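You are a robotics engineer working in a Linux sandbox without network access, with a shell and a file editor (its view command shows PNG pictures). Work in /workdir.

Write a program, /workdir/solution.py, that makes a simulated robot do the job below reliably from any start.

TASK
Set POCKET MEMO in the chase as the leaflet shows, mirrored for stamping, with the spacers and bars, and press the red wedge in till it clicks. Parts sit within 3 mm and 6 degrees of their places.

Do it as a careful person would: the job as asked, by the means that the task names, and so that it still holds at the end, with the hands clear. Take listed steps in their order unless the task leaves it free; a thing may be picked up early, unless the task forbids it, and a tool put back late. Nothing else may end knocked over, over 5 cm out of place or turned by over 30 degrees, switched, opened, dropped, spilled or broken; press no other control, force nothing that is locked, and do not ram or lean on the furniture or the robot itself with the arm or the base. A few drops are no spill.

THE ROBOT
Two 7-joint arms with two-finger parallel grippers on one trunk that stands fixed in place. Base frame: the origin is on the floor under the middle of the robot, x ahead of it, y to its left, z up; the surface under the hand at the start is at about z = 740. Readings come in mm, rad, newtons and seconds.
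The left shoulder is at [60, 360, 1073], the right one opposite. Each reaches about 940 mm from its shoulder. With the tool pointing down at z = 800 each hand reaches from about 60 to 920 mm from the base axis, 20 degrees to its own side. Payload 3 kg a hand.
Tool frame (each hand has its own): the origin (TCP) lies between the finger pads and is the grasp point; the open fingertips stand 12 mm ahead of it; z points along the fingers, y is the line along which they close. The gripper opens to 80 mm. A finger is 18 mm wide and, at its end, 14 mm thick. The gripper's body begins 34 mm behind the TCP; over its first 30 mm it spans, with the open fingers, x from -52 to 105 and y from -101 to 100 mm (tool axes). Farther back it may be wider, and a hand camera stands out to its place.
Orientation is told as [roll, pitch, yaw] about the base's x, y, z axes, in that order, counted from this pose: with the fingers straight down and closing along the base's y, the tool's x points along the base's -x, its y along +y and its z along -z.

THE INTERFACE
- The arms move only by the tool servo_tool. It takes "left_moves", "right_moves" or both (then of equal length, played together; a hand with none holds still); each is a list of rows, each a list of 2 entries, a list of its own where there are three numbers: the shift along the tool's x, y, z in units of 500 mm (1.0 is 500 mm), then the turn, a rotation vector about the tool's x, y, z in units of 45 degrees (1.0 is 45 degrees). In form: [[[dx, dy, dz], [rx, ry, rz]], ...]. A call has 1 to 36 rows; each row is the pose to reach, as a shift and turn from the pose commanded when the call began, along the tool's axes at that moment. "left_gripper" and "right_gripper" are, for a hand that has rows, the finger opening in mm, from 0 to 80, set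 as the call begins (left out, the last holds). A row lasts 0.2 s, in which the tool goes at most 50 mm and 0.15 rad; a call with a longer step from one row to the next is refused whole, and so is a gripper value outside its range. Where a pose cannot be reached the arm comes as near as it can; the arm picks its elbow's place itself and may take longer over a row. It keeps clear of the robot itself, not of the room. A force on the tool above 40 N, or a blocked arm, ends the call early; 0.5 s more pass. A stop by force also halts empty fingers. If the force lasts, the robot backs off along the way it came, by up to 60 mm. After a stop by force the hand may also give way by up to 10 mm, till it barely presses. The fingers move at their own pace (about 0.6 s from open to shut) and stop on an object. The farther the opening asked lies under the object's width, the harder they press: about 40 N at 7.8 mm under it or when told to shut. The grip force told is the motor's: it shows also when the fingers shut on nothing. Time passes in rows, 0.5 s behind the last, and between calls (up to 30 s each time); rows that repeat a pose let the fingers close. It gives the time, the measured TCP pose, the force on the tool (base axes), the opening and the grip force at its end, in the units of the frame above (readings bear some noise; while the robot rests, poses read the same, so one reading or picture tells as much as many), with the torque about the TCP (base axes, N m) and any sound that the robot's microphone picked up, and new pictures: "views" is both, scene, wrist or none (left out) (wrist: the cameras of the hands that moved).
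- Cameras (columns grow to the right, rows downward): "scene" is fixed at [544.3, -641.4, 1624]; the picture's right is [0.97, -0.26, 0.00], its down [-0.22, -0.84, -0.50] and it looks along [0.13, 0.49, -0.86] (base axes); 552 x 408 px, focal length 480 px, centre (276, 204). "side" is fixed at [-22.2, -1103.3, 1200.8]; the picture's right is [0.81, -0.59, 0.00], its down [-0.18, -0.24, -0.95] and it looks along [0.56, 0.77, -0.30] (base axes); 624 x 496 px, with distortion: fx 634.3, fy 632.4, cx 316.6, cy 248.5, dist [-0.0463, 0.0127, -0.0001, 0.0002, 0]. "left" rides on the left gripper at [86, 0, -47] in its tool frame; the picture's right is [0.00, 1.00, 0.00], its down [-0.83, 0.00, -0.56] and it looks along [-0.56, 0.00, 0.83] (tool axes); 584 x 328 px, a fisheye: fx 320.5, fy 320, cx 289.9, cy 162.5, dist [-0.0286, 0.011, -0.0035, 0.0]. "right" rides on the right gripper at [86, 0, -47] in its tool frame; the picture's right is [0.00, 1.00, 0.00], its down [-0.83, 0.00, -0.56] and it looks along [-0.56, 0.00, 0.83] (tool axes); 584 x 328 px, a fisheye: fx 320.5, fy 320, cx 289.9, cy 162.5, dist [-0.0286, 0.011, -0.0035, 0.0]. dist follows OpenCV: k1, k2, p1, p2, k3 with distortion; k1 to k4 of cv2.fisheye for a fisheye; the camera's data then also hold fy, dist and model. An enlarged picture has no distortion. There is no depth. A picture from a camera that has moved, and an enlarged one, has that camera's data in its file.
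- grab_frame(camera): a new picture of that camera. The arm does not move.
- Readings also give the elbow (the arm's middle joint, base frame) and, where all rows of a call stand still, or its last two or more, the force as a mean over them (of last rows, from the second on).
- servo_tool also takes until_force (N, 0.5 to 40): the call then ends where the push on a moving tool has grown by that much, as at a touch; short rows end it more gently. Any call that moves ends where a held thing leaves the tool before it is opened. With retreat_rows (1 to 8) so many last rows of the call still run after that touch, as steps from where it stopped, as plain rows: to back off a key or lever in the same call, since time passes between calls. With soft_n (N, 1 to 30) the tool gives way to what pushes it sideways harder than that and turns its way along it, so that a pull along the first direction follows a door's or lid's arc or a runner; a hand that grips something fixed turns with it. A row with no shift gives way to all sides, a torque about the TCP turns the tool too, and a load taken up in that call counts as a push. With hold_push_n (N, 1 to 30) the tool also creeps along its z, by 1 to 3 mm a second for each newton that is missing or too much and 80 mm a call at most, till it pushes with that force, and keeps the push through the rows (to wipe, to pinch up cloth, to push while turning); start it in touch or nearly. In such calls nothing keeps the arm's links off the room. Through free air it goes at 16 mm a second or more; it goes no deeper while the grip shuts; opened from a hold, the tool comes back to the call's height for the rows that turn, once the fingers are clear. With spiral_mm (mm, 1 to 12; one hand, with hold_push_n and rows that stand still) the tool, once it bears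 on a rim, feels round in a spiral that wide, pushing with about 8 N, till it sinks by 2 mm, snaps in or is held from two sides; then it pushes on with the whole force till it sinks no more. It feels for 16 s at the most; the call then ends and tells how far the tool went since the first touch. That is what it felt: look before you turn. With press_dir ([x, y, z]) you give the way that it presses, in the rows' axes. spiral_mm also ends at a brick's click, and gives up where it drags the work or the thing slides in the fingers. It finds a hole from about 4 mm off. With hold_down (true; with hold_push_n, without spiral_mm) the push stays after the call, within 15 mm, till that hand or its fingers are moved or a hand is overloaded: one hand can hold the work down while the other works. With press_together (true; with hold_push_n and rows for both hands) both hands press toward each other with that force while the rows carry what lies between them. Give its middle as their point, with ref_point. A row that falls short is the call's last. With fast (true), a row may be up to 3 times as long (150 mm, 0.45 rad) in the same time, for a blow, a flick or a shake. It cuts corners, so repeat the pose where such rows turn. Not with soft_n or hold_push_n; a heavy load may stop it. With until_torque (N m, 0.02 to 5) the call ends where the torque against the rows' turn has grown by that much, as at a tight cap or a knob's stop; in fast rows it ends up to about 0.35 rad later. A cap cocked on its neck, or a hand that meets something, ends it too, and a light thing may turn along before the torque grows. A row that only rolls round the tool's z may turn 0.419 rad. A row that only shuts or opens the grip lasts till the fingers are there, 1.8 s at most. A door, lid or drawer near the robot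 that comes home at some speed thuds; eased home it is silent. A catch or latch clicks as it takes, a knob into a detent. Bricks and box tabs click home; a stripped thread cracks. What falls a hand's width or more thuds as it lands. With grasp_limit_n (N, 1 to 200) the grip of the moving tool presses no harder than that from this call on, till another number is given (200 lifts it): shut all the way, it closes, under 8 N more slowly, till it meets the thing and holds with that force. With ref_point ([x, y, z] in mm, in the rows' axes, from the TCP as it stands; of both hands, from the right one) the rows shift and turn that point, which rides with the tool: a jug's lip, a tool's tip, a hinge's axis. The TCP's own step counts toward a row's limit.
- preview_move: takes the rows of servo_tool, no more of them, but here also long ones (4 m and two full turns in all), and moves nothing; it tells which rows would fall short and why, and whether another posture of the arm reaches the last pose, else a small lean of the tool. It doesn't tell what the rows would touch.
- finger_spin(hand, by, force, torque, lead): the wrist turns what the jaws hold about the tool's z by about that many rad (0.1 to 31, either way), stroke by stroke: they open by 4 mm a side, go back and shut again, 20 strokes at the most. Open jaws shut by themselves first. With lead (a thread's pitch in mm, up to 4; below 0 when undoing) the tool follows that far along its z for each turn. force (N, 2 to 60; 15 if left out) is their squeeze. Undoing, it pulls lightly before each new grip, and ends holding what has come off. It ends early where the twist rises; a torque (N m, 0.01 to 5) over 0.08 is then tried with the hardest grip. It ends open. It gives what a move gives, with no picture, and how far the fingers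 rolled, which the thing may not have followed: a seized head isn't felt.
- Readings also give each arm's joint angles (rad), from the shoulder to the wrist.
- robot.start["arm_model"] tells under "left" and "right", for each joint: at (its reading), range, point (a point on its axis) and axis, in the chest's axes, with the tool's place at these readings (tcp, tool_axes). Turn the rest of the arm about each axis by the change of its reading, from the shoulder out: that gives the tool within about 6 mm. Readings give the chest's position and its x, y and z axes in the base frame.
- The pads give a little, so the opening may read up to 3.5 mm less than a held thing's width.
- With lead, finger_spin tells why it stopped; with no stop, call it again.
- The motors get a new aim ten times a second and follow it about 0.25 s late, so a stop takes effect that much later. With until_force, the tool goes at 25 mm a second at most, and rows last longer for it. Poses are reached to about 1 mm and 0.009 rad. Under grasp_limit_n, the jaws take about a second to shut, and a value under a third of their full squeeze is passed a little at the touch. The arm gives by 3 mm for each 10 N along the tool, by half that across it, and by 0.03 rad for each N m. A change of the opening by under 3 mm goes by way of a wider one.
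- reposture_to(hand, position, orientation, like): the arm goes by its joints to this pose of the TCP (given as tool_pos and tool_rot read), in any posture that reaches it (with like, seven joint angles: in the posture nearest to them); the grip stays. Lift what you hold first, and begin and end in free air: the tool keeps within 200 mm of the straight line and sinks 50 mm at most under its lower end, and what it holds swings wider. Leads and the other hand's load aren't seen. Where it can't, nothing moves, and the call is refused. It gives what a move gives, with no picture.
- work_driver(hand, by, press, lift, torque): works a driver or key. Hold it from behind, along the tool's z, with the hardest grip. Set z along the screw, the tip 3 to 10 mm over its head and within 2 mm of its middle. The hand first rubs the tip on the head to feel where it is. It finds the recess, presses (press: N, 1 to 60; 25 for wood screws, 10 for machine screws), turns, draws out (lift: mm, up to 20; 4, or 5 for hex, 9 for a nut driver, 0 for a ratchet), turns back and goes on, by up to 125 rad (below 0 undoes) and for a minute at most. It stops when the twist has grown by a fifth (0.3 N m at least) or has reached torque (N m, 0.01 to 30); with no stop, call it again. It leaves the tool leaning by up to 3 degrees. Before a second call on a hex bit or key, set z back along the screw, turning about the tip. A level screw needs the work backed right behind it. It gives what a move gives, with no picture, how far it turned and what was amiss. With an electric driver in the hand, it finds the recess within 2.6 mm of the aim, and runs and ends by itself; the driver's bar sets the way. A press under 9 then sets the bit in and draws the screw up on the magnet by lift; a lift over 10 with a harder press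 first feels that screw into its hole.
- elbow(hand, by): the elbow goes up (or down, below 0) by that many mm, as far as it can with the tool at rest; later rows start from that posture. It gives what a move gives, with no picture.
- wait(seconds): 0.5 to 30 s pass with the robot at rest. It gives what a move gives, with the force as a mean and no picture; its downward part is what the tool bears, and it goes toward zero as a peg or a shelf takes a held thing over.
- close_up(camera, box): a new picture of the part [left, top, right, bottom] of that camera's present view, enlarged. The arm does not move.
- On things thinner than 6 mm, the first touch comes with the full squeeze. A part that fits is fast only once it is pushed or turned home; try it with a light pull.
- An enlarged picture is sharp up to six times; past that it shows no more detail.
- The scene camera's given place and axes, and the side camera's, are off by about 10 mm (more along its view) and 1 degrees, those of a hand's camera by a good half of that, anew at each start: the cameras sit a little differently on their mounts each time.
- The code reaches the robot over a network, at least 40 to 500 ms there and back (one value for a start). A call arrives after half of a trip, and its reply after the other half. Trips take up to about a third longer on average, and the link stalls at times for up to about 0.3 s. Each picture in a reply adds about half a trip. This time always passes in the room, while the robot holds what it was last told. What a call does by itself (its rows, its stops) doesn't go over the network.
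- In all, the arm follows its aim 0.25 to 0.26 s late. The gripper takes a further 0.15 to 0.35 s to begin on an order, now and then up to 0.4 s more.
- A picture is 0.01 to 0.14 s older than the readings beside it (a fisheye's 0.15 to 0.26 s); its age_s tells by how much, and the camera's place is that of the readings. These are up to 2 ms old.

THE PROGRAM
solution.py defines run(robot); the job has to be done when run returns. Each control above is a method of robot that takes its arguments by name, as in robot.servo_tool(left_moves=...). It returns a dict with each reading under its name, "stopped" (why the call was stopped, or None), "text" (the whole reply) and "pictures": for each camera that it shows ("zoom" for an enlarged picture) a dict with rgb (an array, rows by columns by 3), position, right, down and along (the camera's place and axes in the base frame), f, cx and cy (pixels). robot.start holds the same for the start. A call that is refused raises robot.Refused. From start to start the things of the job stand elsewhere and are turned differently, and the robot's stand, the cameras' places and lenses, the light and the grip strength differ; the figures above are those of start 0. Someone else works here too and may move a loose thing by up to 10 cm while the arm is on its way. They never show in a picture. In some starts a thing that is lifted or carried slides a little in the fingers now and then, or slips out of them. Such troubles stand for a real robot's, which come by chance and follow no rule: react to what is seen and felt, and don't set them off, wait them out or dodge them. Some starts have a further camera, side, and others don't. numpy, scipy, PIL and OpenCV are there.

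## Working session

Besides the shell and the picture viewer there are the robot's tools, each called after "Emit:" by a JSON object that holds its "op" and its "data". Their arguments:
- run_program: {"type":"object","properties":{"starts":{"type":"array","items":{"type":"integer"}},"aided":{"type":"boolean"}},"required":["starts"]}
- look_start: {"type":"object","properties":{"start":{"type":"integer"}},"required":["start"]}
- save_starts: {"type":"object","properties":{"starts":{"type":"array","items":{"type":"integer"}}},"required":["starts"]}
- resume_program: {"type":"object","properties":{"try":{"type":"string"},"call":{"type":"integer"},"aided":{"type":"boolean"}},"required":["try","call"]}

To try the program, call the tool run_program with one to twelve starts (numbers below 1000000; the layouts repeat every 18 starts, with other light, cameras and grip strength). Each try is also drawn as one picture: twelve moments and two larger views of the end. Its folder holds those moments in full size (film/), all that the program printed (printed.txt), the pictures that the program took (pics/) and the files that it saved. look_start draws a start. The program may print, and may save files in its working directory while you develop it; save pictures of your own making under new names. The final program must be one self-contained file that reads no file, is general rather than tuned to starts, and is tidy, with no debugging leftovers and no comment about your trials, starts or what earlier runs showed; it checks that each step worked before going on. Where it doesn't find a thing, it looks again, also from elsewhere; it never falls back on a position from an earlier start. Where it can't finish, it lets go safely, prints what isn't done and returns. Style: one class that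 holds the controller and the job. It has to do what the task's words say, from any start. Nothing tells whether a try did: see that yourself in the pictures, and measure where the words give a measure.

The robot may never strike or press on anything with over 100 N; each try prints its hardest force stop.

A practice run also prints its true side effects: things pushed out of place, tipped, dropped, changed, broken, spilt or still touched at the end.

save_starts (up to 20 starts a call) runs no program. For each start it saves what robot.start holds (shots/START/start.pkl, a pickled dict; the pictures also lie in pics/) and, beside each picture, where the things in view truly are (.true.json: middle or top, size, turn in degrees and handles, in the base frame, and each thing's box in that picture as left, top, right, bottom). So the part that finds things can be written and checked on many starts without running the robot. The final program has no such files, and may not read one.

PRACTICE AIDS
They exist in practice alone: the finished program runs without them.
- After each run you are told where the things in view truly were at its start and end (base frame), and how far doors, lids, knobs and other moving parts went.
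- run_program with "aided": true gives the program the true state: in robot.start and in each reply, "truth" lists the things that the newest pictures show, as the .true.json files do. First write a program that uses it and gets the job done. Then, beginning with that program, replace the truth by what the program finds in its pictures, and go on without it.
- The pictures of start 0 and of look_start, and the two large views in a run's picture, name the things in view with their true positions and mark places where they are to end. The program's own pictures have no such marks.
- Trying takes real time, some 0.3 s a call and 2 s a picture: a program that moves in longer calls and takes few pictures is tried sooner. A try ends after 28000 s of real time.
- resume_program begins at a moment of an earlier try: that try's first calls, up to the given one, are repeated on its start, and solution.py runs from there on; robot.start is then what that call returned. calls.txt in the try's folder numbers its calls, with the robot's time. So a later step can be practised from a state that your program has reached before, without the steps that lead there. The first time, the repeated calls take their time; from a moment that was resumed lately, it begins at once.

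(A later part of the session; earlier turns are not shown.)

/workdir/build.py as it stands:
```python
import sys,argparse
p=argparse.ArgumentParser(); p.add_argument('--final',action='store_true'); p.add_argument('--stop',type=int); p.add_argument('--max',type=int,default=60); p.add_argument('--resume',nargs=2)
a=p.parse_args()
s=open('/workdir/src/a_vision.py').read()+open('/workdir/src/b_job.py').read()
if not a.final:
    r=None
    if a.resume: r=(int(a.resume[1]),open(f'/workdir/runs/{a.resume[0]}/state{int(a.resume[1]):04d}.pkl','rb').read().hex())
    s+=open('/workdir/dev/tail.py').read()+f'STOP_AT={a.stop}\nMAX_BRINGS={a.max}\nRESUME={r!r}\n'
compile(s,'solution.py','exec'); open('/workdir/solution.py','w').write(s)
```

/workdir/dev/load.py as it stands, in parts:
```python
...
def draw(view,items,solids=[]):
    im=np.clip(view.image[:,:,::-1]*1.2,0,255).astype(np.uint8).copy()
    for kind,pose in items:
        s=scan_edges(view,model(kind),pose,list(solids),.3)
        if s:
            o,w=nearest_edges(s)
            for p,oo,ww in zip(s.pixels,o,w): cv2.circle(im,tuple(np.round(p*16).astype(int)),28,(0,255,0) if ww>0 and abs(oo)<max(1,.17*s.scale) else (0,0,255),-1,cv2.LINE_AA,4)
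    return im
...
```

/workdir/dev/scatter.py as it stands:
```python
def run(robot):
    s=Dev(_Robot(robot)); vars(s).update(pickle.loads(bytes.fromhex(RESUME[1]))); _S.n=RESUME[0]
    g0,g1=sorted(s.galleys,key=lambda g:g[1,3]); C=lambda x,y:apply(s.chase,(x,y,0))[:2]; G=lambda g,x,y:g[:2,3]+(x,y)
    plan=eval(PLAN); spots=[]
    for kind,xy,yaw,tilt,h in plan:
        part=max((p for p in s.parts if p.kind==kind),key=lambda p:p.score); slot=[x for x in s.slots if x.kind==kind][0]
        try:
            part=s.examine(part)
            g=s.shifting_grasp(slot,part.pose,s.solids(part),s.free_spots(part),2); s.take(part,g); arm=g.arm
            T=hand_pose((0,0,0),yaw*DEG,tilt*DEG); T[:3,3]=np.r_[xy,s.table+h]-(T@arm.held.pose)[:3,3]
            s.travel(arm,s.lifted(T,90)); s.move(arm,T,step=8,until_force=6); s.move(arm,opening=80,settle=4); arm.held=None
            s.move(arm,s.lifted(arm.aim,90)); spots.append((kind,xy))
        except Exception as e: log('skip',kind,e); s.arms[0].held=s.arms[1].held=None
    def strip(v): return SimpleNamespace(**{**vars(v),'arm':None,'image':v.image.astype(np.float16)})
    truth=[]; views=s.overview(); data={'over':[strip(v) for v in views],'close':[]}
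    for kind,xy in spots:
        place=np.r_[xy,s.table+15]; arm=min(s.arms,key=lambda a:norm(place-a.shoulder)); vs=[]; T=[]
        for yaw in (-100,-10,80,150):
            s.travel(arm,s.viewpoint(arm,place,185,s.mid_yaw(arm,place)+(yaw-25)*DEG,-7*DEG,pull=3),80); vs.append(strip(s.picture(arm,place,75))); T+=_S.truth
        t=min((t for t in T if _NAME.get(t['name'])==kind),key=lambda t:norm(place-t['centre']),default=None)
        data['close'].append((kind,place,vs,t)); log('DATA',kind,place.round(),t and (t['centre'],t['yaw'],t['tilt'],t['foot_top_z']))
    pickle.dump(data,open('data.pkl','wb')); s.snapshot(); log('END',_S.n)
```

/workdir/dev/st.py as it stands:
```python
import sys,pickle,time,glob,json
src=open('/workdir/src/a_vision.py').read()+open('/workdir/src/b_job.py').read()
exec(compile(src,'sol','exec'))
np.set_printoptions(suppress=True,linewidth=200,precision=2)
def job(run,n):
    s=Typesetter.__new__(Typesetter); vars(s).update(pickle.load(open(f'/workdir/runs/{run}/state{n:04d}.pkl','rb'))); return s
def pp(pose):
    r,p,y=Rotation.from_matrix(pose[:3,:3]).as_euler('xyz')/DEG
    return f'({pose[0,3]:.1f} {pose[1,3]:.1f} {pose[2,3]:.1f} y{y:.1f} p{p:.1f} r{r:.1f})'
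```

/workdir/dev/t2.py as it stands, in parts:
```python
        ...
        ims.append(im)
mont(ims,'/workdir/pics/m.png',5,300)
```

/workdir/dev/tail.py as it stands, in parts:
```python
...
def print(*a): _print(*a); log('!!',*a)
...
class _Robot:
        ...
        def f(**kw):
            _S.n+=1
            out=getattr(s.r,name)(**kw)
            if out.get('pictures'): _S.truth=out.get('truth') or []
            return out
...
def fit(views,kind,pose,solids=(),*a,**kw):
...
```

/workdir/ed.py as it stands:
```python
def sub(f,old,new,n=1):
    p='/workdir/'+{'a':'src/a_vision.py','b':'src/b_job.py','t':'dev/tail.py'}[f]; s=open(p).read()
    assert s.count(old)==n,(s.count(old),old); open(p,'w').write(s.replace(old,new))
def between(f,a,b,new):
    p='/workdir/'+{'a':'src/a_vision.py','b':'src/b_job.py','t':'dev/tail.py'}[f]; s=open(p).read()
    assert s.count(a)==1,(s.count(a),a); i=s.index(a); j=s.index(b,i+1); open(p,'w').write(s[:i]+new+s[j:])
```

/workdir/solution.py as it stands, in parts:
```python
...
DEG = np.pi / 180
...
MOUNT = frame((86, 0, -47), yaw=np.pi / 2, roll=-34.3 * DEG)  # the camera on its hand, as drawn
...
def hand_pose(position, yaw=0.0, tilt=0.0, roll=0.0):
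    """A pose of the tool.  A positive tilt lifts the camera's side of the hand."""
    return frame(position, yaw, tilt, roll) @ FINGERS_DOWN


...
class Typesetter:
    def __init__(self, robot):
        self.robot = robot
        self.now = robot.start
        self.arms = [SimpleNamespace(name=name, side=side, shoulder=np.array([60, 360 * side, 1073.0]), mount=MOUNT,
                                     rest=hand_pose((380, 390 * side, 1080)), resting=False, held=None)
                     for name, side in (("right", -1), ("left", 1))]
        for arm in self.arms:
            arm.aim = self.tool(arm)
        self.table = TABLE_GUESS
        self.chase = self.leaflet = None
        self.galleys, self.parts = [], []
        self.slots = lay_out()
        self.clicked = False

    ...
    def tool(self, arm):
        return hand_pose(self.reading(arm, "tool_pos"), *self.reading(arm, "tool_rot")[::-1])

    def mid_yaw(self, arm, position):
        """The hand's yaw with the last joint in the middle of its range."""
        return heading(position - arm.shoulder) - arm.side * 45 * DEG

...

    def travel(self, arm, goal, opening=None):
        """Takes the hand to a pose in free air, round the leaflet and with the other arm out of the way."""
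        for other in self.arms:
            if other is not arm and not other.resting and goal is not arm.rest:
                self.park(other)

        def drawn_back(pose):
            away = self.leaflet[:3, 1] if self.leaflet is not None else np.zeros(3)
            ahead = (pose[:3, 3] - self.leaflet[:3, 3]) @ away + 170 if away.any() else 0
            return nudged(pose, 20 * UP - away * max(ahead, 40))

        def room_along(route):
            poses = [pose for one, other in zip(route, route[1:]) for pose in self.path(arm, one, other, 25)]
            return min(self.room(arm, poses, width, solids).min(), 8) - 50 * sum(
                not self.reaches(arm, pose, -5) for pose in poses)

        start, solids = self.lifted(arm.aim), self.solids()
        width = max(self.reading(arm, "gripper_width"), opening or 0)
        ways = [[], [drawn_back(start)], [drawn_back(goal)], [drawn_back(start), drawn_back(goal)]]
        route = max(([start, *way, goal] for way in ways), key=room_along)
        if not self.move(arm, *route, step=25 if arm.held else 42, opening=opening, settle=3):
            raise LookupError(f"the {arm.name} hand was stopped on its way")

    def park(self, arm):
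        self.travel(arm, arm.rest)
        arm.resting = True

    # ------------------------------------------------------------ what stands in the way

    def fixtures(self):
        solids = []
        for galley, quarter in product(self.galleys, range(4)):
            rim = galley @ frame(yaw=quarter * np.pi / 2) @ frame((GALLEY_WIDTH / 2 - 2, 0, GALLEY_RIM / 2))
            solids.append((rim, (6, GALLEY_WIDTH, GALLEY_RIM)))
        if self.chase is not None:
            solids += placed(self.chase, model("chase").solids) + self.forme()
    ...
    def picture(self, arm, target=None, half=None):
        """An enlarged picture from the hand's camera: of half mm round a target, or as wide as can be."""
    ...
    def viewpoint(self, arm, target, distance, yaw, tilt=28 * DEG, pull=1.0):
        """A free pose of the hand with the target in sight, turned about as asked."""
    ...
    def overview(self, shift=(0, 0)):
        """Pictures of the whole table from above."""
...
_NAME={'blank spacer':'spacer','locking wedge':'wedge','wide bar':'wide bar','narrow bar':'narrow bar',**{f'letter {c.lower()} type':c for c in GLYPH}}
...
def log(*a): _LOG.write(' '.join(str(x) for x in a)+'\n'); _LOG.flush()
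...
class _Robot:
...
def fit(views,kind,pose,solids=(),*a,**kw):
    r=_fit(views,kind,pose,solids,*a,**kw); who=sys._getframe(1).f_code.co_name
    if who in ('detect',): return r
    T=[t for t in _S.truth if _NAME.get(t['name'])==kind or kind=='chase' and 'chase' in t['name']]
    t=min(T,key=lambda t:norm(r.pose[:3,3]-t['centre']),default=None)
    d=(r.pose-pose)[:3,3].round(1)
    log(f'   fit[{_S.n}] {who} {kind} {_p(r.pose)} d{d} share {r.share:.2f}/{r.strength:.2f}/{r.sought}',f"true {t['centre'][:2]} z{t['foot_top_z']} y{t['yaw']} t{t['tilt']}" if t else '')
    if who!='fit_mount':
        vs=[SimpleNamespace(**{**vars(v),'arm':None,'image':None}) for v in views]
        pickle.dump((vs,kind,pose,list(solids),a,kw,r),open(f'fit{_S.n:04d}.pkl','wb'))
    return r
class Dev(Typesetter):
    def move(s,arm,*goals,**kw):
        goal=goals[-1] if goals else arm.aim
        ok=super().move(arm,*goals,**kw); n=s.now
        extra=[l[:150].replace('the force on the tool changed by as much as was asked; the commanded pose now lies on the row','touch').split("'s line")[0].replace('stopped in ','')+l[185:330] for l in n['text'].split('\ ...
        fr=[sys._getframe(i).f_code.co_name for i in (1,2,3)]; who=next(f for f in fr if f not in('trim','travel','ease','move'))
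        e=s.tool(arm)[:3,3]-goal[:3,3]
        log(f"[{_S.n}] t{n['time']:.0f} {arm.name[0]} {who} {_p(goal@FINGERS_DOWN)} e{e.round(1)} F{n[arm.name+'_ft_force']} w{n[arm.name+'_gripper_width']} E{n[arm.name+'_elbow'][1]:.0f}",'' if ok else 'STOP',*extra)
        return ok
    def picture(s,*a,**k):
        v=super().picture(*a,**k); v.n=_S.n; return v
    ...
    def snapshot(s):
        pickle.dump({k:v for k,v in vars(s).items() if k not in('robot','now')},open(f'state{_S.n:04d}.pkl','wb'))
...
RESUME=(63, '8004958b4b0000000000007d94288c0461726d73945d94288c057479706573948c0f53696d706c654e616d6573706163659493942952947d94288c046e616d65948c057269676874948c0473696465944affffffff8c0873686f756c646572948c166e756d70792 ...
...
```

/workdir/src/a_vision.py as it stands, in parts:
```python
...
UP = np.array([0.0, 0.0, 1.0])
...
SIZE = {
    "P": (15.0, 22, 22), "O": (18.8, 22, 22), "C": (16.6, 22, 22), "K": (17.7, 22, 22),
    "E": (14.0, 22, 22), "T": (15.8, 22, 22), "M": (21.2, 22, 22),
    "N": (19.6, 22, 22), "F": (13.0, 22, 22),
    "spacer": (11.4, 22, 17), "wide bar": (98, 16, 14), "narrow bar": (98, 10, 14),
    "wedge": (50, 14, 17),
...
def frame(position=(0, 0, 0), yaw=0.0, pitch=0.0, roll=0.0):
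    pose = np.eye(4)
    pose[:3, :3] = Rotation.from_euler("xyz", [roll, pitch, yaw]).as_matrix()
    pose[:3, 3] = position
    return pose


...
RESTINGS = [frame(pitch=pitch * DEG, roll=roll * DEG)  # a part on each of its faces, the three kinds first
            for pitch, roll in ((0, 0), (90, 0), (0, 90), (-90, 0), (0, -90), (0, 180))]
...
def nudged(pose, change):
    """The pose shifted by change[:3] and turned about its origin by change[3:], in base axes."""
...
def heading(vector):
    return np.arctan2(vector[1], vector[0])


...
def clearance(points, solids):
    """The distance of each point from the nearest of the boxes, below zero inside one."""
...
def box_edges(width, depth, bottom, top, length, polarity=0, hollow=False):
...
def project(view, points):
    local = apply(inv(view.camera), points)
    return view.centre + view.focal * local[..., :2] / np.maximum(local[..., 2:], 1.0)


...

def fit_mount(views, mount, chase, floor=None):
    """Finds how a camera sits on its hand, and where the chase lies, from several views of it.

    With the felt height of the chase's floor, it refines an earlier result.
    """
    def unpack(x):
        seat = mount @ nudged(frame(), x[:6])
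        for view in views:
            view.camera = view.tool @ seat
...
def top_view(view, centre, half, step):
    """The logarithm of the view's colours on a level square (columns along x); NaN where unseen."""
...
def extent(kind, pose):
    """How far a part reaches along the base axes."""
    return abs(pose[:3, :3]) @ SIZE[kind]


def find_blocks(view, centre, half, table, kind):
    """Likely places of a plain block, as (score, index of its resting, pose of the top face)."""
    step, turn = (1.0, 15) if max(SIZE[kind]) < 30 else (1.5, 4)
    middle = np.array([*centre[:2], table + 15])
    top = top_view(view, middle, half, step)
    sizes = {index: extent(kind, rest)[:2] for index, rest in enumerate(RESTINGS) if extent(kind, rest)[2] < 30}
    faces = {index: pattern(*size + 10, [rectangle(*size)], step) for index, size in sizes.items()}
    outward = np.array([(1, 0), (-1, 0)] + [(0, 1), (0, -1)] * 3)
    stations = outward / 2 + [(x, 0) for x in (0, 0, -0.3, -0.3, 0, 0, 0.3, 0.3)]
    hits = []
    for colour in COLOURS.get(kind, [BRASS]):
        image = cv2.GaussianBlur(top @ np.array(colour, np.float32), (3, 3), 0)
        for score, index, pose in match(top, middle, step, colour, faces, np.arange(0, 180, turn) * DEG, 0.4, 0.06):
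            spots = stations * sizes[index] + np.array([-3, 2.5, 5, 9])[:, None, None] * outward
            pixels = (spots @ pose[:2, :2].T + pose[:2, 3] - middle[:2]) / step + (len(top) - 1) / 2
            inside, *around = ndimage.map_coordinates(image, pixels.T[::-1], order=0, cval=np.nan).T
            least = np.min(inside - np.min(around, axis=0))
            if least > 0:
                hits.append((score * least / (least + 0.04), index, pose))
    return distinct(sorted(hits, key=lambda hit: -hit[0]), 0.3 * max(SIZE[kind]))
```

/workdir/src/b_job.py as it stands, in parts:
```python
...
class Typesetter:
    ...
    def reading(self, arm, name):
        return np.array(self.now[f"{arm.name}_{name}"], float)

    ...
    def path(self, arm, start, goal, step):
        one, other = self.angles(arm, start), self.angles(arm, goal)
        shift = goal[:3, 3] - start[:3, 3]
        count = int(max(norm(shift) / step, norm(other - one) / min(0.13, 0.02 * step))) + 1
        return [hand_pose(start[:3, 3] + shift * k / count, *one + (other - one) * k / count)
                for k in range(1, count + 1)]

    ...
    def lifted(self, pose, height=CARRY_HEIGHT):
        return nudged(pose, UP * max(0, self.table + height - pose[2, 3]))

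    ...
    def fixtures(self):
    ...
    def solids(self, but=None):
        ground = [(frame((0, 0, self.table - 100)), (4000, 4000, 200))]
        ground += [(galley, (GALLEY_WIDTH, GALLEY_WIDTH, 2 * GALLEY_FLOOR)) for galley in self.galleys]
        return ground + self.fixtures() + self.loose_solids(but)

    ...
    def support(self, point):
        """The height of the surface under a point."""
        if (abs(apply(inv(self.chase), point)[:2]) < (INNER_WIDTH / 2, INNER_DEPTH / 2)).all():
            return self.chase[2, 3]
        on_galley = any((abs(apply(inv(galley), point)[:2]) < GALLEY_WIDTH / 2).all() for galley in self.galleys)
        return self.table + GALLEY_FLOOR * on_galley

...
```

Emit:
{"op": "resume_program", "data": {"try": "027_start3", "call": 264, "aided": true}}

```text
start 3: the program ran to its end; ended at 625 s after 4 calls; force stops 0; side effects: none; picture: runs/028_start3/film.png
truly, at the start (base frame, mm): letter p type middle [776.0, -405.0, 752.0], turned 165.0 degrees; letter o type middle [767.0, -459.0, 752.0], turned -50.0 degrees; letter c type middle [634.0, 263.0, 752.0], turned 0.0 degrees; letter k type middle [507.0, -339.0, 752.0], turned -52.0 degrees; letter e type middle [480.0, 45.0, 752.0], turned -129.0 degrees; letter t type middle [527.0, -63.0, 752.0], turned -94.0 degrees; blank spacer middle [720.0, -318.0, 752.0], turned 171.0 degrees; letter m type middle [460.0, -48.0, 752.0], turned -45.0 degrees; letter e type middle [731.0, -138.0, 752.0], turned -175.0 degrees; letter m type middle [372.0, 63.0, 752.0], turned -176.0 degrees; letter o type middle [461.0, -293.0, 752.0], turned 122.0 degrees; blank spacer middle [511.0, -174.0, 748.0], turned -158.0 degrees; wide bar middle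 [435.0, 305.0, 747.0], turned 22.0 degrees; narrow bar middle [658.0, -440.0, 747.0], turned -23.0 degrees; locking wedge middle [495.0, -415.0, 748.0], turned 35.0 degrees; letter f type middle [595.0, -220.0, 756.0], turned -95.0 degrees
truly, at the end (base frame, mm): 
[146.5, 166.0, 1320.2] [1.468, 0.532, -0.941, 2.218, 0.511, 0.646, 1.121] [545.4, 102.9, 871.0] [-44.4, -174.5, 1319.4] [-0.827, -0.915, 0.628, 2.683, 0.504, 1.3, -0.56] 615.7
[189.6, 229.5, 1344.2] [0.99, 0.351, -0.473, 2.239, 0.059, 0.574, 1.431] [545.8, 102.8, 870.7] [-44.4, -174.5, 1319.4] [-0.827, -0.915, 0.628, 2.683, 0.504, 1.3, -0.56] 617.8
time: 617.8
left_tool_pos: [545.8, 102.8, 870.7]
left_tool_rot: [-0.004, -0.126, 0.939]
left_ft_force: [-0.3, 0.5, -0.3]
left_ft_torque: [-0.02, 0.0, 0.0]
left_gripper_width: 80.0
left_gripper_force: 0.1
left_joint angles: [0.99, 0.351, -0.473, 2.239, 0.059, 0.574, 1.431]
left_elbow: [189.6, 229.5, 
[189.6, 229.5, 1344.2] [0.99, 0.351, -0.475, 2.239, 0.063, 0.574, 1.428] [545.7, 102.6, 870.7] [-44.4, -174.5, 1319.4] [-0.827, -0.915, 0.628, 2.683, 0.504, 1.3, -0.56] 619.1
time: 619.1
left_tool_pos: [545.7, 102.6, 870.7]
left_tool_rot: [-0.003, -0.124, 0.939]
left_ft_force: [0.4, 0.0, 0.0]
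left_ft_torque: [0.01, -0.02, -0.03]
left_gripper_width: 80.0
left_gripper_force: 0.1
left_joint angles: [0.99, 0.351, -0.475, 2.239, 0.063, 0.574, 1.428]
left_elbow: [189.6, 229.5,
[189.6, 229.5, 1344.2] [0.99, 0.351, -0.473, 2.239, 0.063, 0.574, 1.428] [545.4, 102.1, 870.9] [-74.2, -261.8, 1354.1] [-0.463, -0.777, 0.33, 2.704, 0.244, 1.194, -0.323] 621.0
[-80.8, 526.4, 1314.6] [0.658, -0.932, -0.642, 2.684, -0.517, 1.319, 0.386] [378.6, 389.9, 1079.9] [-74.2, -261.8, 1354.1] [-0.464, -0.777, 0.332, 2.704, 0.246, 1.194, -0.323] 624.9
```

```bash
cd /workdir && python3 - <<'P'
from ed import *
sub('t',"E{n[arm.name+'_elbow'][1]:.0f}\"","E{n[arm.name+'_elbow'][1]:.0f}/{n[arm.name+'_joint angles'][2]:.1f}\"")
sub('b','''self.arms = [SimpleNamespace(name=name, side=side, shoulder=np.array([60, 360 * side, 1073.0]), mount=MOUNT,
                                     rest=hand_pose((380, 390 * side, 1080)), resting=False, held=None)
''','''self.arms = [SimpleNamespace(name=name, side=side, shoulder=np.array([60, 360 * side, 1073.0]), mount=MOUNT,
                                     resting=False, held=None)
''')
between('b','''    def travel(self, arm, goal, opening=None):''','''        def drawn_back(pose):''','''    def travel(self, arm, goal, opening=None):
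        """Takes the hand to a pose in free air, with the other arm out of the way."""
        for other in self.arms:
            if other is not arm and not other.resting:
                self.park(other)
        self.steer(arm, goal, opening)

    def steer(self, arm, goal, opening=None):
        """Goes to a pose over the parts and round the leaflet."""
''')
between('b','''    def park(self, arm):''','''    # ------------------------------------------------------------ what stands''','''    def park(self, arm):
        """Draws an arm back, in a posture that keeps its elbow over the shoulder."""
        self.steer(arm, hand_pose(arm.shoulder + (470, 20 * arm.side, 0)))
        rest = arm.shoulder + (320, 30 * arm.side, 7)
        self.now = self.robot.reposture_to(hand=arm.name, position=rest.tolist(), orientation=[0, 0, 0],
                                           like=[0, -0.75, 0, 2.7, 0, 1.2, 0])
        arm.aim, arm.resting = self.tool(arm), True

''')
P
python3 build.py --resume 024_start3 63 && cat >> solution.py <<'P'
def run(robot):
    s=Dev(_Robot(robot)); vars(s).update(pickle.loads(bytes.fromhex(RESUME[1]))); _S.n=264
    for a in s.arms: a.aim=s.tool(a); a.resting=False
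    for a in s.arms: s.park(a); log(s.now[a.name+'_elbow'],s.now[a.name+'_joint angles'])
    T=[]
    for cam in ('scene','left','right'):
        s.robot.grab_frame(camera=cam); log(cam,len(_S.truth)); T+=[t for t in _S.truth if not any(norm(np.subtract(t['centre'],u['centre']))<3 for u in T)]
    for t in T: log('TRUE',t['name'],t['centre'],t['yaw'],t['tilt'],t['foot_top_z'])
    def strip(v): return SimpleNamespace(**{**vars(v),'arm':None,'image':v.image.astype(np.float16)})
    views=s.overview(); data={'over':[strip(v) for v in views],'close':[],'truth':T}
    for t in T:
        if t['name'] not in _NAME or t['tilt']<3: continue
        place=np.r_[t['centre'][:2],s.table+15]+np.r_[np.random.uniform(-6,6,2),0]; arm=min(s.arms,key=lambda a:norm(place-a.shoulder)); vs=[]
        for yaw in (-110,-25,60,125):
            s.travel(arm,s.viewpoint(arm,place,185,s.mid_yaw(arm,place)+yaw*DEG,-7*DEG,pull=3),80); vs.append(strip(s.picture(arm,place,75)))
        data['close'].append((_NAME[t['name']],place,vs,t))
    pickle.dump(data,open('data.pkl','wb')); s.snapshot(); log('END',_S.n)
P
```

```text
(no output)
```

Emit:
{"op": "resume_program", "data": {"try": "027_start3", "call": 264, "aided": true}}

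```text
start 3: the program ran to its end; ended at 690 s after 39 calls; force stops 0; side effects: none; picture: runs/029_start3/film.png
truly, at the start (base frame, mm): letter p type middle [776.0, -405.0, 752.0], turned 165.0 degrees; letter o type middle [767.0, -459.0, 752.0], turned -50.0 degrees; letter c type middle [634.0, 263.0, 752.0], turned 0.0 degrees; letter k type middle [507.0, -339.0, 752.0], turned -52.0 degrees; letter e type middle [480.0, 45.0, 752.0], turned -129.0 degrees; letter t type middle [527.0, -63.0, 752.0], turned -94.0 degrees; blank spacer middle [720.0, -318.0, 752.0], turned 171.0 degrees; letter m type middle [460.0, -48.0, 752.0], turned -45.0 degrees; letter e type middle [731.0, -138.0, 752.0], turned -175.0 degrees; letter m type middle [372.0, 63.0, 752.0], turned -176.0 degrees; letter o type middle [461.0, -293.0, 752.0], turned 122.0 degrees; blank spacer middle [511.0, -174.0, 748.0], turned -158.0 degrees; wide bar middle [435.0, 305.0, 747.0], turned 22.0 degrees; narrow bar middle [658.0, -440.0, 747.0], turned -23.0 degrees; locking wedge middle [495.0, -415.0, 748.0], turned 35.0 degrees; letter f type middle [595.0, -220.0, 756.0], turned -95.0 degrees
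truly, at the end (base frame, mm):
```

```bash
cd /workdir && grep -v -E ' overview | run ' runs/029_start3/log.txt | cut -c1-160 | head -50; grep -o 'E-\?[0-9]*/[-0-9.]*' runs/029_start3/log.txt | tr '\n' ' '
```

```text
[265] t618 r steer (530.0 -380.0 1073.0 y0.0 p0.0 r0.0) e[0.1 0.1 0.9] F[0.2, -0.8, -0.3] w80.1 E-248/1.0 
[-94.8, -356.2, 1359.3] [-0.038, -0.744, -0.049, 2.716, -0.04, 1.168, -0.054]
[267] t625 l steer (530.0 380.0 1073.0 y0.0 p0.0 r0.0) e[-0.6  0.7  1.3] F[0.5, -0.5, 0.6] w80.0 E530/-1.1 
[-95.3, 354.4, 1361.2] [-0.04, -0.742, -0.052, 2.716, -0.033, 1.164, -0.068]
scene 0
left 0
right 0
[272] t634 r steer (495.0 -520.0 1043.4 y0.0 p34.0 r0.0) e[ 1.4  0.6 -0.2] F[0.0, -0.4, -1.1] w80.1 E-390/-0.2 
[274] t638 r steer (649.4 -520.0 1052.6 y0.0 p24.0 r0.0) e[ 0.4  2.1 -0.9] F[-0.3, 0.1, -0.7] w80.1 E-399/-0.1 
[276] t641 r steer (741.6 -520.0 1076.2 y0.0 p5.0 r0.0) e[0.4 1.1 0.3] F[-0.1, 0.8, 0.6] w80.1 E-405/-0.1 
[278] t645 r steer (741.6 -290.0 1076.2 y0.0 p5.0 r0.0) e[-0.3  1.4 -0.2] F[0.5, 0.6, -0.3] w80.1 E-338/-0.0 
[280] t648 r steer (649.4 -290.0 1052.6 y0.0 p24.0 r0.0) e[ 0.2  1.2 -0.2] F[0.4, -0.5, -0.4] w80.1 E-338/-0.0 
[282] t651 r steer (495.0 -290.0 1043.4 y0.0 p34.0 r0.0) e[-0.5 -1.  -0.3] F[0.5, 1.3, -0.1] w80.1 E-345/0.0 
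[284] t655 r steer (495.0 -60.0 1043.4 y0.0 p34.0 r0.0) e[-1.7 -0.8  2. ] F[0.0, 0.3, 0.6] w80.1 E-290/0.2 
[286] t658 r steer (649.4 -60.0 1052.6 y0.0 p24.0 r0.0) e[-2.3 -0.2  0.9] F[-0.4, 0.1, -0.1] w80.1 E-265/0.1 
[288] t662 r steer (731.6 -60.0 1076.2 y0.0 p5.0 r0.0) e[0.  0.6 0.4] F[-0.2, -0.5, 0.5] w80.1 E-257/0.1 
[290] t666 r steer (530.0 -380.0 1073.0 y0.0 p0.0 r0.0) e[ 0.3 -1.  -1.5] F[-0.3, -0.4, -1.0] w80.1 E-366/-0.1 
[292] t671 l steer (495.0 170.0 1043.4 y0.0 p34.0 r0.0) e[1.2 0.  0.2] F[-0.7, 0.3, -0.1] w80.0 E326/0.2 
[294] t675 l steer (649.4 170.0 1052.6 y0.0 p24.0 r0.0) e[ 0.5  1.6 -0.2] F[0.5, 0.5, 0.3] w80.0 E313/0.2 
[296] t678 l steer (741.6 170.0 1076.2 y0.0 p5.0 r0.0) e[ 0.1  1.2 -1.6] F[0.5, -0.3, 0.3] w80.0 E306/0.1 
[298] t682 l steer (741.6 400.0 1076.2 y0.0 p5.0 r0.0) e[-1.6  0.2 -0.2] F[-0.7, 0.3, -0.1] w80.0 E374/0.0 
[300] t685 l steer (649.4 400.0 1052.6 y0.0 p24.0 r0.0) e[-0.3 -0.9  0.4] F[0.2, 0.8, 0.2] w80.0 E374/0.0 
[302] t689 l steer (495.0 400.0 1043.4 y0.0 p34.0 r0.0) e[-1.  -0.9  1.5] F[0.3, 0.3, 0.1] w80.0 E366/0.0 
END 303
E-248/1.0 E530/-1.1 E-390/-0.2 E-399/-0.1 E-405/-0.1 E-338/-0.0 E-338/-0.0 E-345/0.0 E-290/0.2 E-265/0.1 E-257/0.1 E-366/-0.1 E326/0.2 E313/0.2 E306/0.1 E374/0.0 E374/0.0 E366/0.0 
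```

```bash
cd /workdir && python3 - <<'P'
from ed import *
sub('b','''        self.steer(arm, hand_pose(arm.shoulder + (470, 20 * arm.side, 0)))
''','''        outward = (arm.aim[:3, 3] - arm.shoulder) * (1, 1, 0)
        self.steer(arm, self.lifted(nudged(arm.aim, outward * min(0, 580 / norm(outward) - 1)), 240))
''')
sub('b','''        """Takes the hand to a pose in free air, with the other arm out of the way."""
        for other in self.arms:
            if other is not arm and not other.resting:
                self.park(other)
''','''        """Takes the hand to a pose in free air, with the other arm out of the way and the elbow upright."""
        for other in self.arms:
            swivelled = abs(self.reading(other, "joint angles")[2]) > 0.7 and not other.held
            if not other.resting and (other is not arm or swivelled):
                self.park(other)
''')
P
cat > /tmp/m.py <<'P'
exec(open('/workdir/dev/st.py').read())
s=job('029_start3',303); d=pickle.load(open('/workdir/runs/029_start3/data.pkl','rb'))
for v in d['over']: v.image=v.image.astype(np.float32)
ims=[]
for i,c in ((5,(560,-270)),(6,(560,-60)),(9,(580,190))):
    t=top_view(d['over'][i],np.array([*c,755.]),130,.5); im=np.nan_to_num(np.exp(t)-12).clip(0,255).astype(np.uint8)[:,:,::-1].copy()
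    for x in range(450,700,50): cv2.putText(im,str(x),(int((x-c[0])*2+260)-12,12),0,.4,(0,0,255))
    for y in range(-400,400,50): cv2.putText(im,str(y),(0,int((y-c[1])*2+260)+4),0,.4,(0,0,255))
    ims.append(im)
cv2.imwrite('/workdir/pics/m.png',np.hstack(ims))
P
python3 /tmp/m.py; grep -m3 'fit\[' runs/027_start3/log.txt | cut -c1-200
```

```text
   fit[68] recognise E (479.6 45.3 752.0 y-129.2 p0.5 r-0.2) d[ 0.1 -0.   0.5] share 0.88/0.68/114 true [480.0, 45.0] z[740.0, 763.0] y-129.0 t0
   fit[70] take E (479.4 45.6 751.9 y-128.9 p0.4 r-0.2) d[-0.1  0.2 -0. ] share 0.92/0.75/59 true [480.0, 45.0] z[740.0, 763.0] y-129.0 t0
   fit[82] recognise O (767.3 -459.0 751.4 y-50.4 p-0.1 r0.0) d[ 0.3 -0.3 -0.1] share 0.85/0.68/121 true [767.0, -459.0] z[740.0, 763.0] y-50.0 t0
```

View /workdir/pics/m.png

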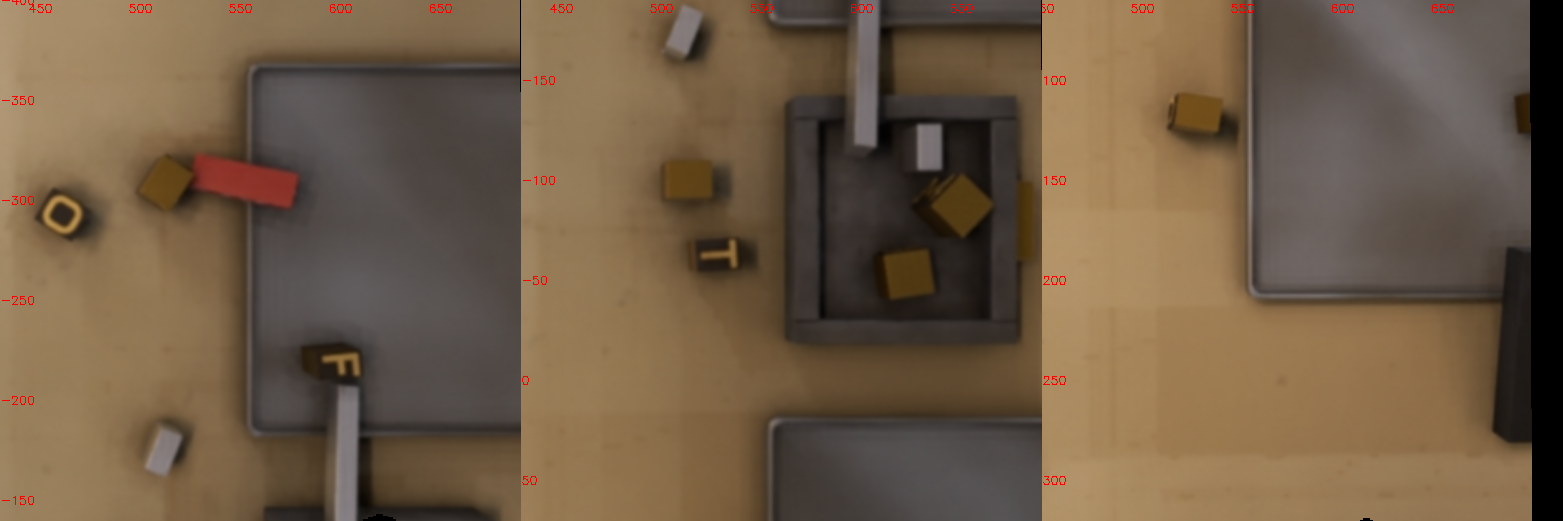

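```bash
cd /workdir && python3 build.py --resume 029_start3 303 && cat >> solution.py <<'P'
def run(robot):
    s=Dev(_Robot(robot)); vars(s).update(pickle.loads(bytes.fromhex(RESUME[1]))); _S.n=264
    for a in s.arms: a.aim=s.tool(a); a.resting=False
    def strip(v): return SimpleNamespace(**{**vars(v),'arm':None,'image':v.image.astype(np.float16)})
    data={'close':[]}
    for kind,x,y in [('C',528,117),('wide bar',688,235),('K',512,-308),('wedge',552,-310),('O',513,-100),('E',622,-53),('M',648,-88),('spacer',634,-117),('narrow bar',602,-160)]:
        place=np.r_[x,y,s.table+15]; arm=min(s.arms,key=lambda a:norm(place-a.shoulder)); vs=[]
        for yaw in (-120,-35,45,125):
            s.travel(arm,s.viewpoint(arm,place,185,s.mid_yaw(arm,place)+yaw*DEG,-7*DEG,pull=3),80); vs.append(strip(s.picture(arm,place,75)))
        log('T',len(_S.truth))
        data['close'].append((kind,place,vs,_S.truth))
        pickle.dump(data,open('data.pkl','wb'))
    s.snapshot(); log('END',_S.n)
P
```

```text
(no output)
```

Emit:
{"op": "resume_program", "data": {"try": "027_start3", "call": 264, "aided": true}}

```text
start 3: the program ran to its end; ended at 870 s after 90 calls; force stops 0; side effects: none; picture: runs/030_start3/film.png
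truly, at the start (base frame, mm): letter p type middle [776.0, -405.0, 752.0], turned 165.0 degrees; letter o type middle [767.0, -459.0, 752.0], turned -50.0 degrees; letter c type middle [634.0, 263.0, 752.0], turned 0.0 degrees; letter k type middle [507.0, -339.0, 752.0], turned -52.0 degrees; letter e type middle [480.0, 45.0, 752.0], turned -129.0 degrees; letter t type middle [527.0, -63.0, 752.0], turned -94.0 degrees; blank spacer middle [720.0, -318.0, 752.0], turned 171.0 degrees; letter m type middle [460.0, -48.0, 752.0], turned -45.0 degrees; letter e type middle [731.0, -138.0, 752.0], turned -175.0 degrees; letter m type middle [372.0, 63.0, 752.0], turned -176.0 degrees; letter o type middle [461.0, -293.0, 752.0], turned 122.0 degrees; blank spacer middle [511.0, -174.0, 748.0], turned -158.0 degrees; wide bar middle [435.0, 305.0, 747.0], turned 22.0 degrees; narrow bar middle [658.0, -440.0, 747.0], turned -23.0 degrees; locking wedge middle [495.0, -415.0, 748.0], turned 35.0 degrees; letter f type middle [595.0, -220.0, 756.0], turned -95.0 degrees
truly, at the end (base frame, mm):
```

```bash
cd /workdir && grep -v -E ' steer ' runs/030_start3/log.txt | cut -c1-160 | tr '\n' ' '; grep -o 'E-\?[0-9]*/[-0-9.]*' runs/030_start3/log.txt | tr '\n' ' '; python3 - <<'P'
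import pickle,cv2,numpy as np
from types import SimpleNamespace
d=pickle.load(open('/workdir/runs/030_start3/data.pkl','rb'))
rows=[]
for k,p,vs,t in d['close']:
    ims=[]
    for v in vs:
        im=v.image.astype(np.float32); H=len(im); c=H//4 if len(k)==1 or k=='spacer' else 0
        ims.append(cv2.resize(im[c:H-c,c:H-c],(190,190),interpolation=cv2.INTER_AREA))
    rows.append(np.vstack(ims))
print(im.shape,v.focal)
cv2.imwrite('/workdir/pics/m.png',(np.hstack(rows)[:,:,::-1]*1.3).clip(0,255))
P
```

```text
T 0 T 0 T 0 T 0 T 0 T 0 T 0 T 0 T 0 END 354 E-176/0.6 E221/-1.3 E267/-0.1 E271/-0.3 E237/-0.6 E190/-0.9 E275/-1.2 E307/-0.1 E291/-0.3 E240/-0.6 E169/-0.9 E211/-1.2 E-370/0.1 E-349/0.1 E-426/0.4 E-373/0.5 E-342/-0.0 E-355/0.1 E-374/0.4 E-392/0.5 E-275/-0.0 E-299/0.3 E-331/0.6 E-346/0.7 E-338/0.8 E-276/0.3 E-339/0.6 E-390/0.9 E-415/1.2 E-248/0.0 E-141/-0.8 E-208/-1.1 E-290/0.2 E-334/0.5 E-343/0.7 E-245/-0.2 E-300/0.2 E-348/0.5 E-357/0.7 E-267/-0.2 E-316/0.1 E-354/0.5 E-369/0.7 (584, 584, 3) 631.8[ WARN:0@0.145] global loadsave.cpp:1063 imwrite_ Unsupported depth image for selected encoder is fallbacked to CV_8U.
```

View /workdir/pics/m.png

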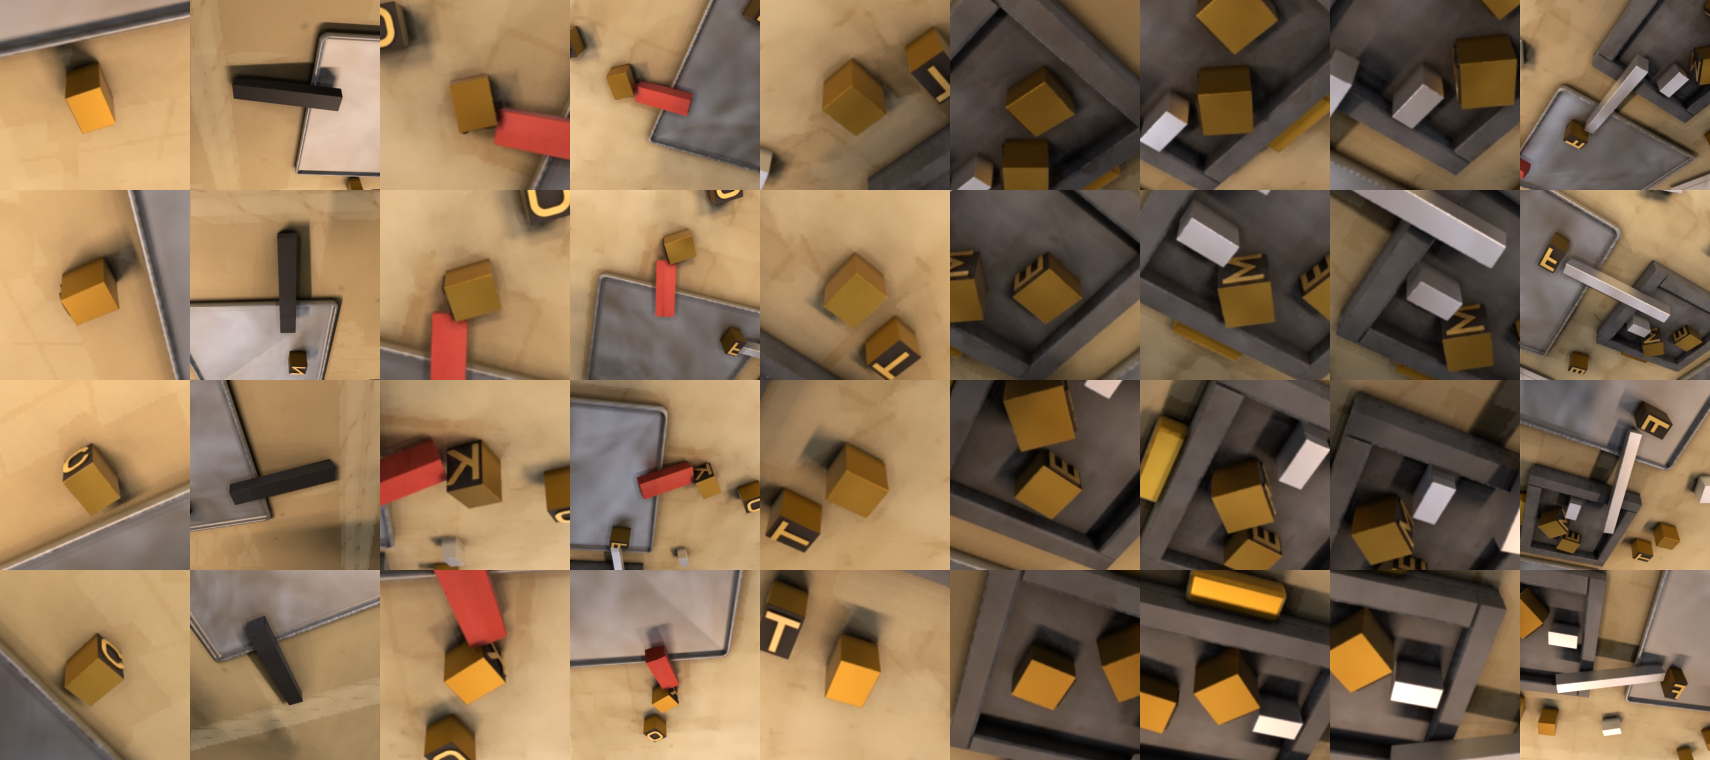

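```bash
cd /workdir && python3 - <<'P'
from ed import *
sub('b','''"joint angles")[2]) > 0.7''','''"joint angles")[2]) > 0.9''')
sub('a','''def fit_mount(views''','''def edge_field(view):
    """The view's edges as complex numbers: their strength, at twice the angle of their direction."""
    across, down = (cv2.Sobel(view.image, cv2.CV_32F, *order, scale=1 / 8) for order in ((1, 0), (0, 1)))
    field = ((down - 1j * across) ** 2).sum(2)
    thin = cv2.Canny(np.uint8(view.image), 10, 20, L2gradient=True) > 0
    return thin * field / (abs(field) + 12)


def fit_fallen(views, kind, guess, floor, solids):
    """Like fit, for a part that may lie, stand or lean in any way near a guessed pose."""
    size, count, random = np.array(SIZE[kind]), 20000, np.random.default_rng(0)
    start, end, face, other, _ = map(np.array, zip(*box_edges(*size[:2], -size[2] / 2, size[2] / 2, 8)))
    fields = [edge_field(view) for view in views]

    def merit(turns, places, blur):
        points, along, faces, others = (vectors @ turns.transpose(0, 2, 1)
                                        for vectors in ((start + end) / 2, end - start, face, other))
        points += places[:, None]
        total = 0.3 * np.minimum(clearance(points[:, ::3], solids) + 1.5, 0).mean(1)
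        for view, field in zip(views, fields):
            pixels, sight = project(view, points), view.camera[:3, 3] - points
            direction = (project(view, points + along / 10) - pixels) @ (1, -1j)
            column, row = np.clip(pixels.round().astype(int), 0, len(field) - 1).transpose(2, 0, 1)
            edges = blur * ndimage.gaussian_filter(field, blur)[row, column] * (direction / abs(direction)) ** 2
            total += (edges.real * (np.maximum((faces * sight).sum(2), (others * sight).sum(2)) > 0)).mean(1)
        return total

    rests = np.array([rest[:3, :3] for rest in RESTINGS[:3] if extent(kind, rest)[2] < 30])
    leans = random.normal(0, 9 / size.max(), (count, 3)) * (random.random((count, 3)) < (0.25, 0.25, 0))
    yaws = heading(guess[:, 0]) + random.normal(0, 3 if size.max() < 30 else 0.1, (count, 1))
    turns = (Rotation.from_rotvec(yaws * UP) * Rotation.from_rotvec(leans)).as_matrix() @ random.choice(rests, count)
    places = guess[:3, 3] + random.normal(0, 8, (count, 3))
    places[:, 2] = floor + abs(turns[:, 2]) @ size / 2 + np.maximum(random.uniform(-50, 24, count), 0)
    for blur, keep in ((7, 600), (6, 400), (5, 300), (4, 200), (3, 150), (2, 100), (2, 60)):
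        best = np.repeat(np.argsort(-merit(turns, places, blur))[:keep], 12)
        steps = random.normal(0, blur / 6, (len(best), 6)) * (np.arange(len(best)) % 12 / 8)[:, None]
        turns = turns[best] @ Rotation.from_rotvec(steps[:, 3:] / np.sqrt(size @ size - size ** 2) * 2).as_matrix()
        places = places[best] + steps[:, :3]
    best = merit(turns, places, 2).argmax()
    pose, fits = frame(places[best]), []
    for turn in Rotation.create_group("O").as_matrix():
        if abs(abs(turn) @ size - size).max() < 9:
            pose[:3, :3] = turns[best] @ turn
            fits.append(fit(views, kind, pose.copy(), solids, 1.5, 2 * DEG, slack=(3, 0.1)))
    return max(fits, key=lambda found: (found.strength - 0.35) * found.sought)


def fit_mount(views''')
sub('a','''for index, rest in enumerate(RESTINGS) if extent''','''for index, rest in enumerate(RESTINGS[:3]) if extent''')
P
cat > dev/fallen.py <<'P'
exec(open('/workdir/dev/st.py').read())
sys.path.insert(0,'/workdir/dev'); from load import draw
s=job('030_start3',354); d=pickle.load(open('/workdir/runs/030_start3/data.pkl','rb'))
yaws={'wide bar':93,'wedge':12,'narrow bar':92}; cols=[]; rng=np.random.default_rng(int(sys.argv[1]) if len(sys.argv)>1 else 0)
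for kind,place,vs,_ in d['close']:
    for v in vs: v.image=v.image.astype(np.float32)
    g=frame(place+np.r_[rng.uniform(-9,9,2),0],(yaws.get(kind,0)+rng.uniform(-5,5))*DEG)
    sol=[x for x in s.solids()[:3]+s.fixtures() if clearance(place,[x])<40+max(SIZE[kind])/2]
    t=time.time(); f=fit_fallen(vs,kind,g,s.support(g[:3,3]),sol)
    print(kind,pp(f.pose),'%.2f %.2f %d'%(f.share,f.strength,f.sought),'%.1fs'%(time.time()-t),f.pose[2,:3])
    ims=[]
    for v in vs:
        im=draw(v,[(kind,f.pose)],sol); H=len(im); c=H//3 if max(SIZE[kind])<30 else H//8
        ims.append(cv2.resize(im[c:H-c,c:H-c],(170,170),interpolation=cv2.INTER_AREA))
    cols.append(np.vstack(ims))
cv2.imwrite('/workdir/pics/m.png',np.hstack(cols))
P
python3 dev/fallen.py 2>&1 | grep -v -i gimbal
```

```text
C (527.3 116.9 751.3 y-81.2 p-0.1 r90.0) 0.78 0.65 220 2.0s [0.001 1.    0.   ]
wide bar (691.9 233.3 753.2 y90.0 p7.3 r178.6) 0.84 0.61 192 2.3s [-0.127  0.024 -0.992]
K (511.8 -308.2 751.2 y-147.5 p0.4 r-89.5) 0.70 0.57 181 1.9s [-0.007 -1.     0.008]
wedge (551.2 -309.3 754.9 y-166.3 p19.5 r-91.0) 0.64 0.49 166 1.7s [-0.333 -0.943 -0.016]
O (512.1 -99.6 752.6 y88.5 p0.3 r179.7) 0.58 0.40 180 1.8s [-0.005  0.006 -1.   ]
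E (620.2 -53.2 755.2 y120.1 p-89.8 r-39.4) 0.81 0.58 238 2.1s [ 1.    -0.002  0.003]
M (642.5 -86.4 758.8 y-88.9 p89.5 r48.0) 0.64 0.50 217 2.3s [-1.     0.006  0.006]
spacer (628.7 -115.0 757.0 y179.0 p0.3 r-179.9) 0.71 0.57 146 1.5s [-0.006 -0.002 -1.   ]
narrow bar (597.3 -158.8 762.3 y97.0 p-13.1 r175.2) 0.55 0.46 198 2.5s [ 0.227  0.082 -0.97 ]
```

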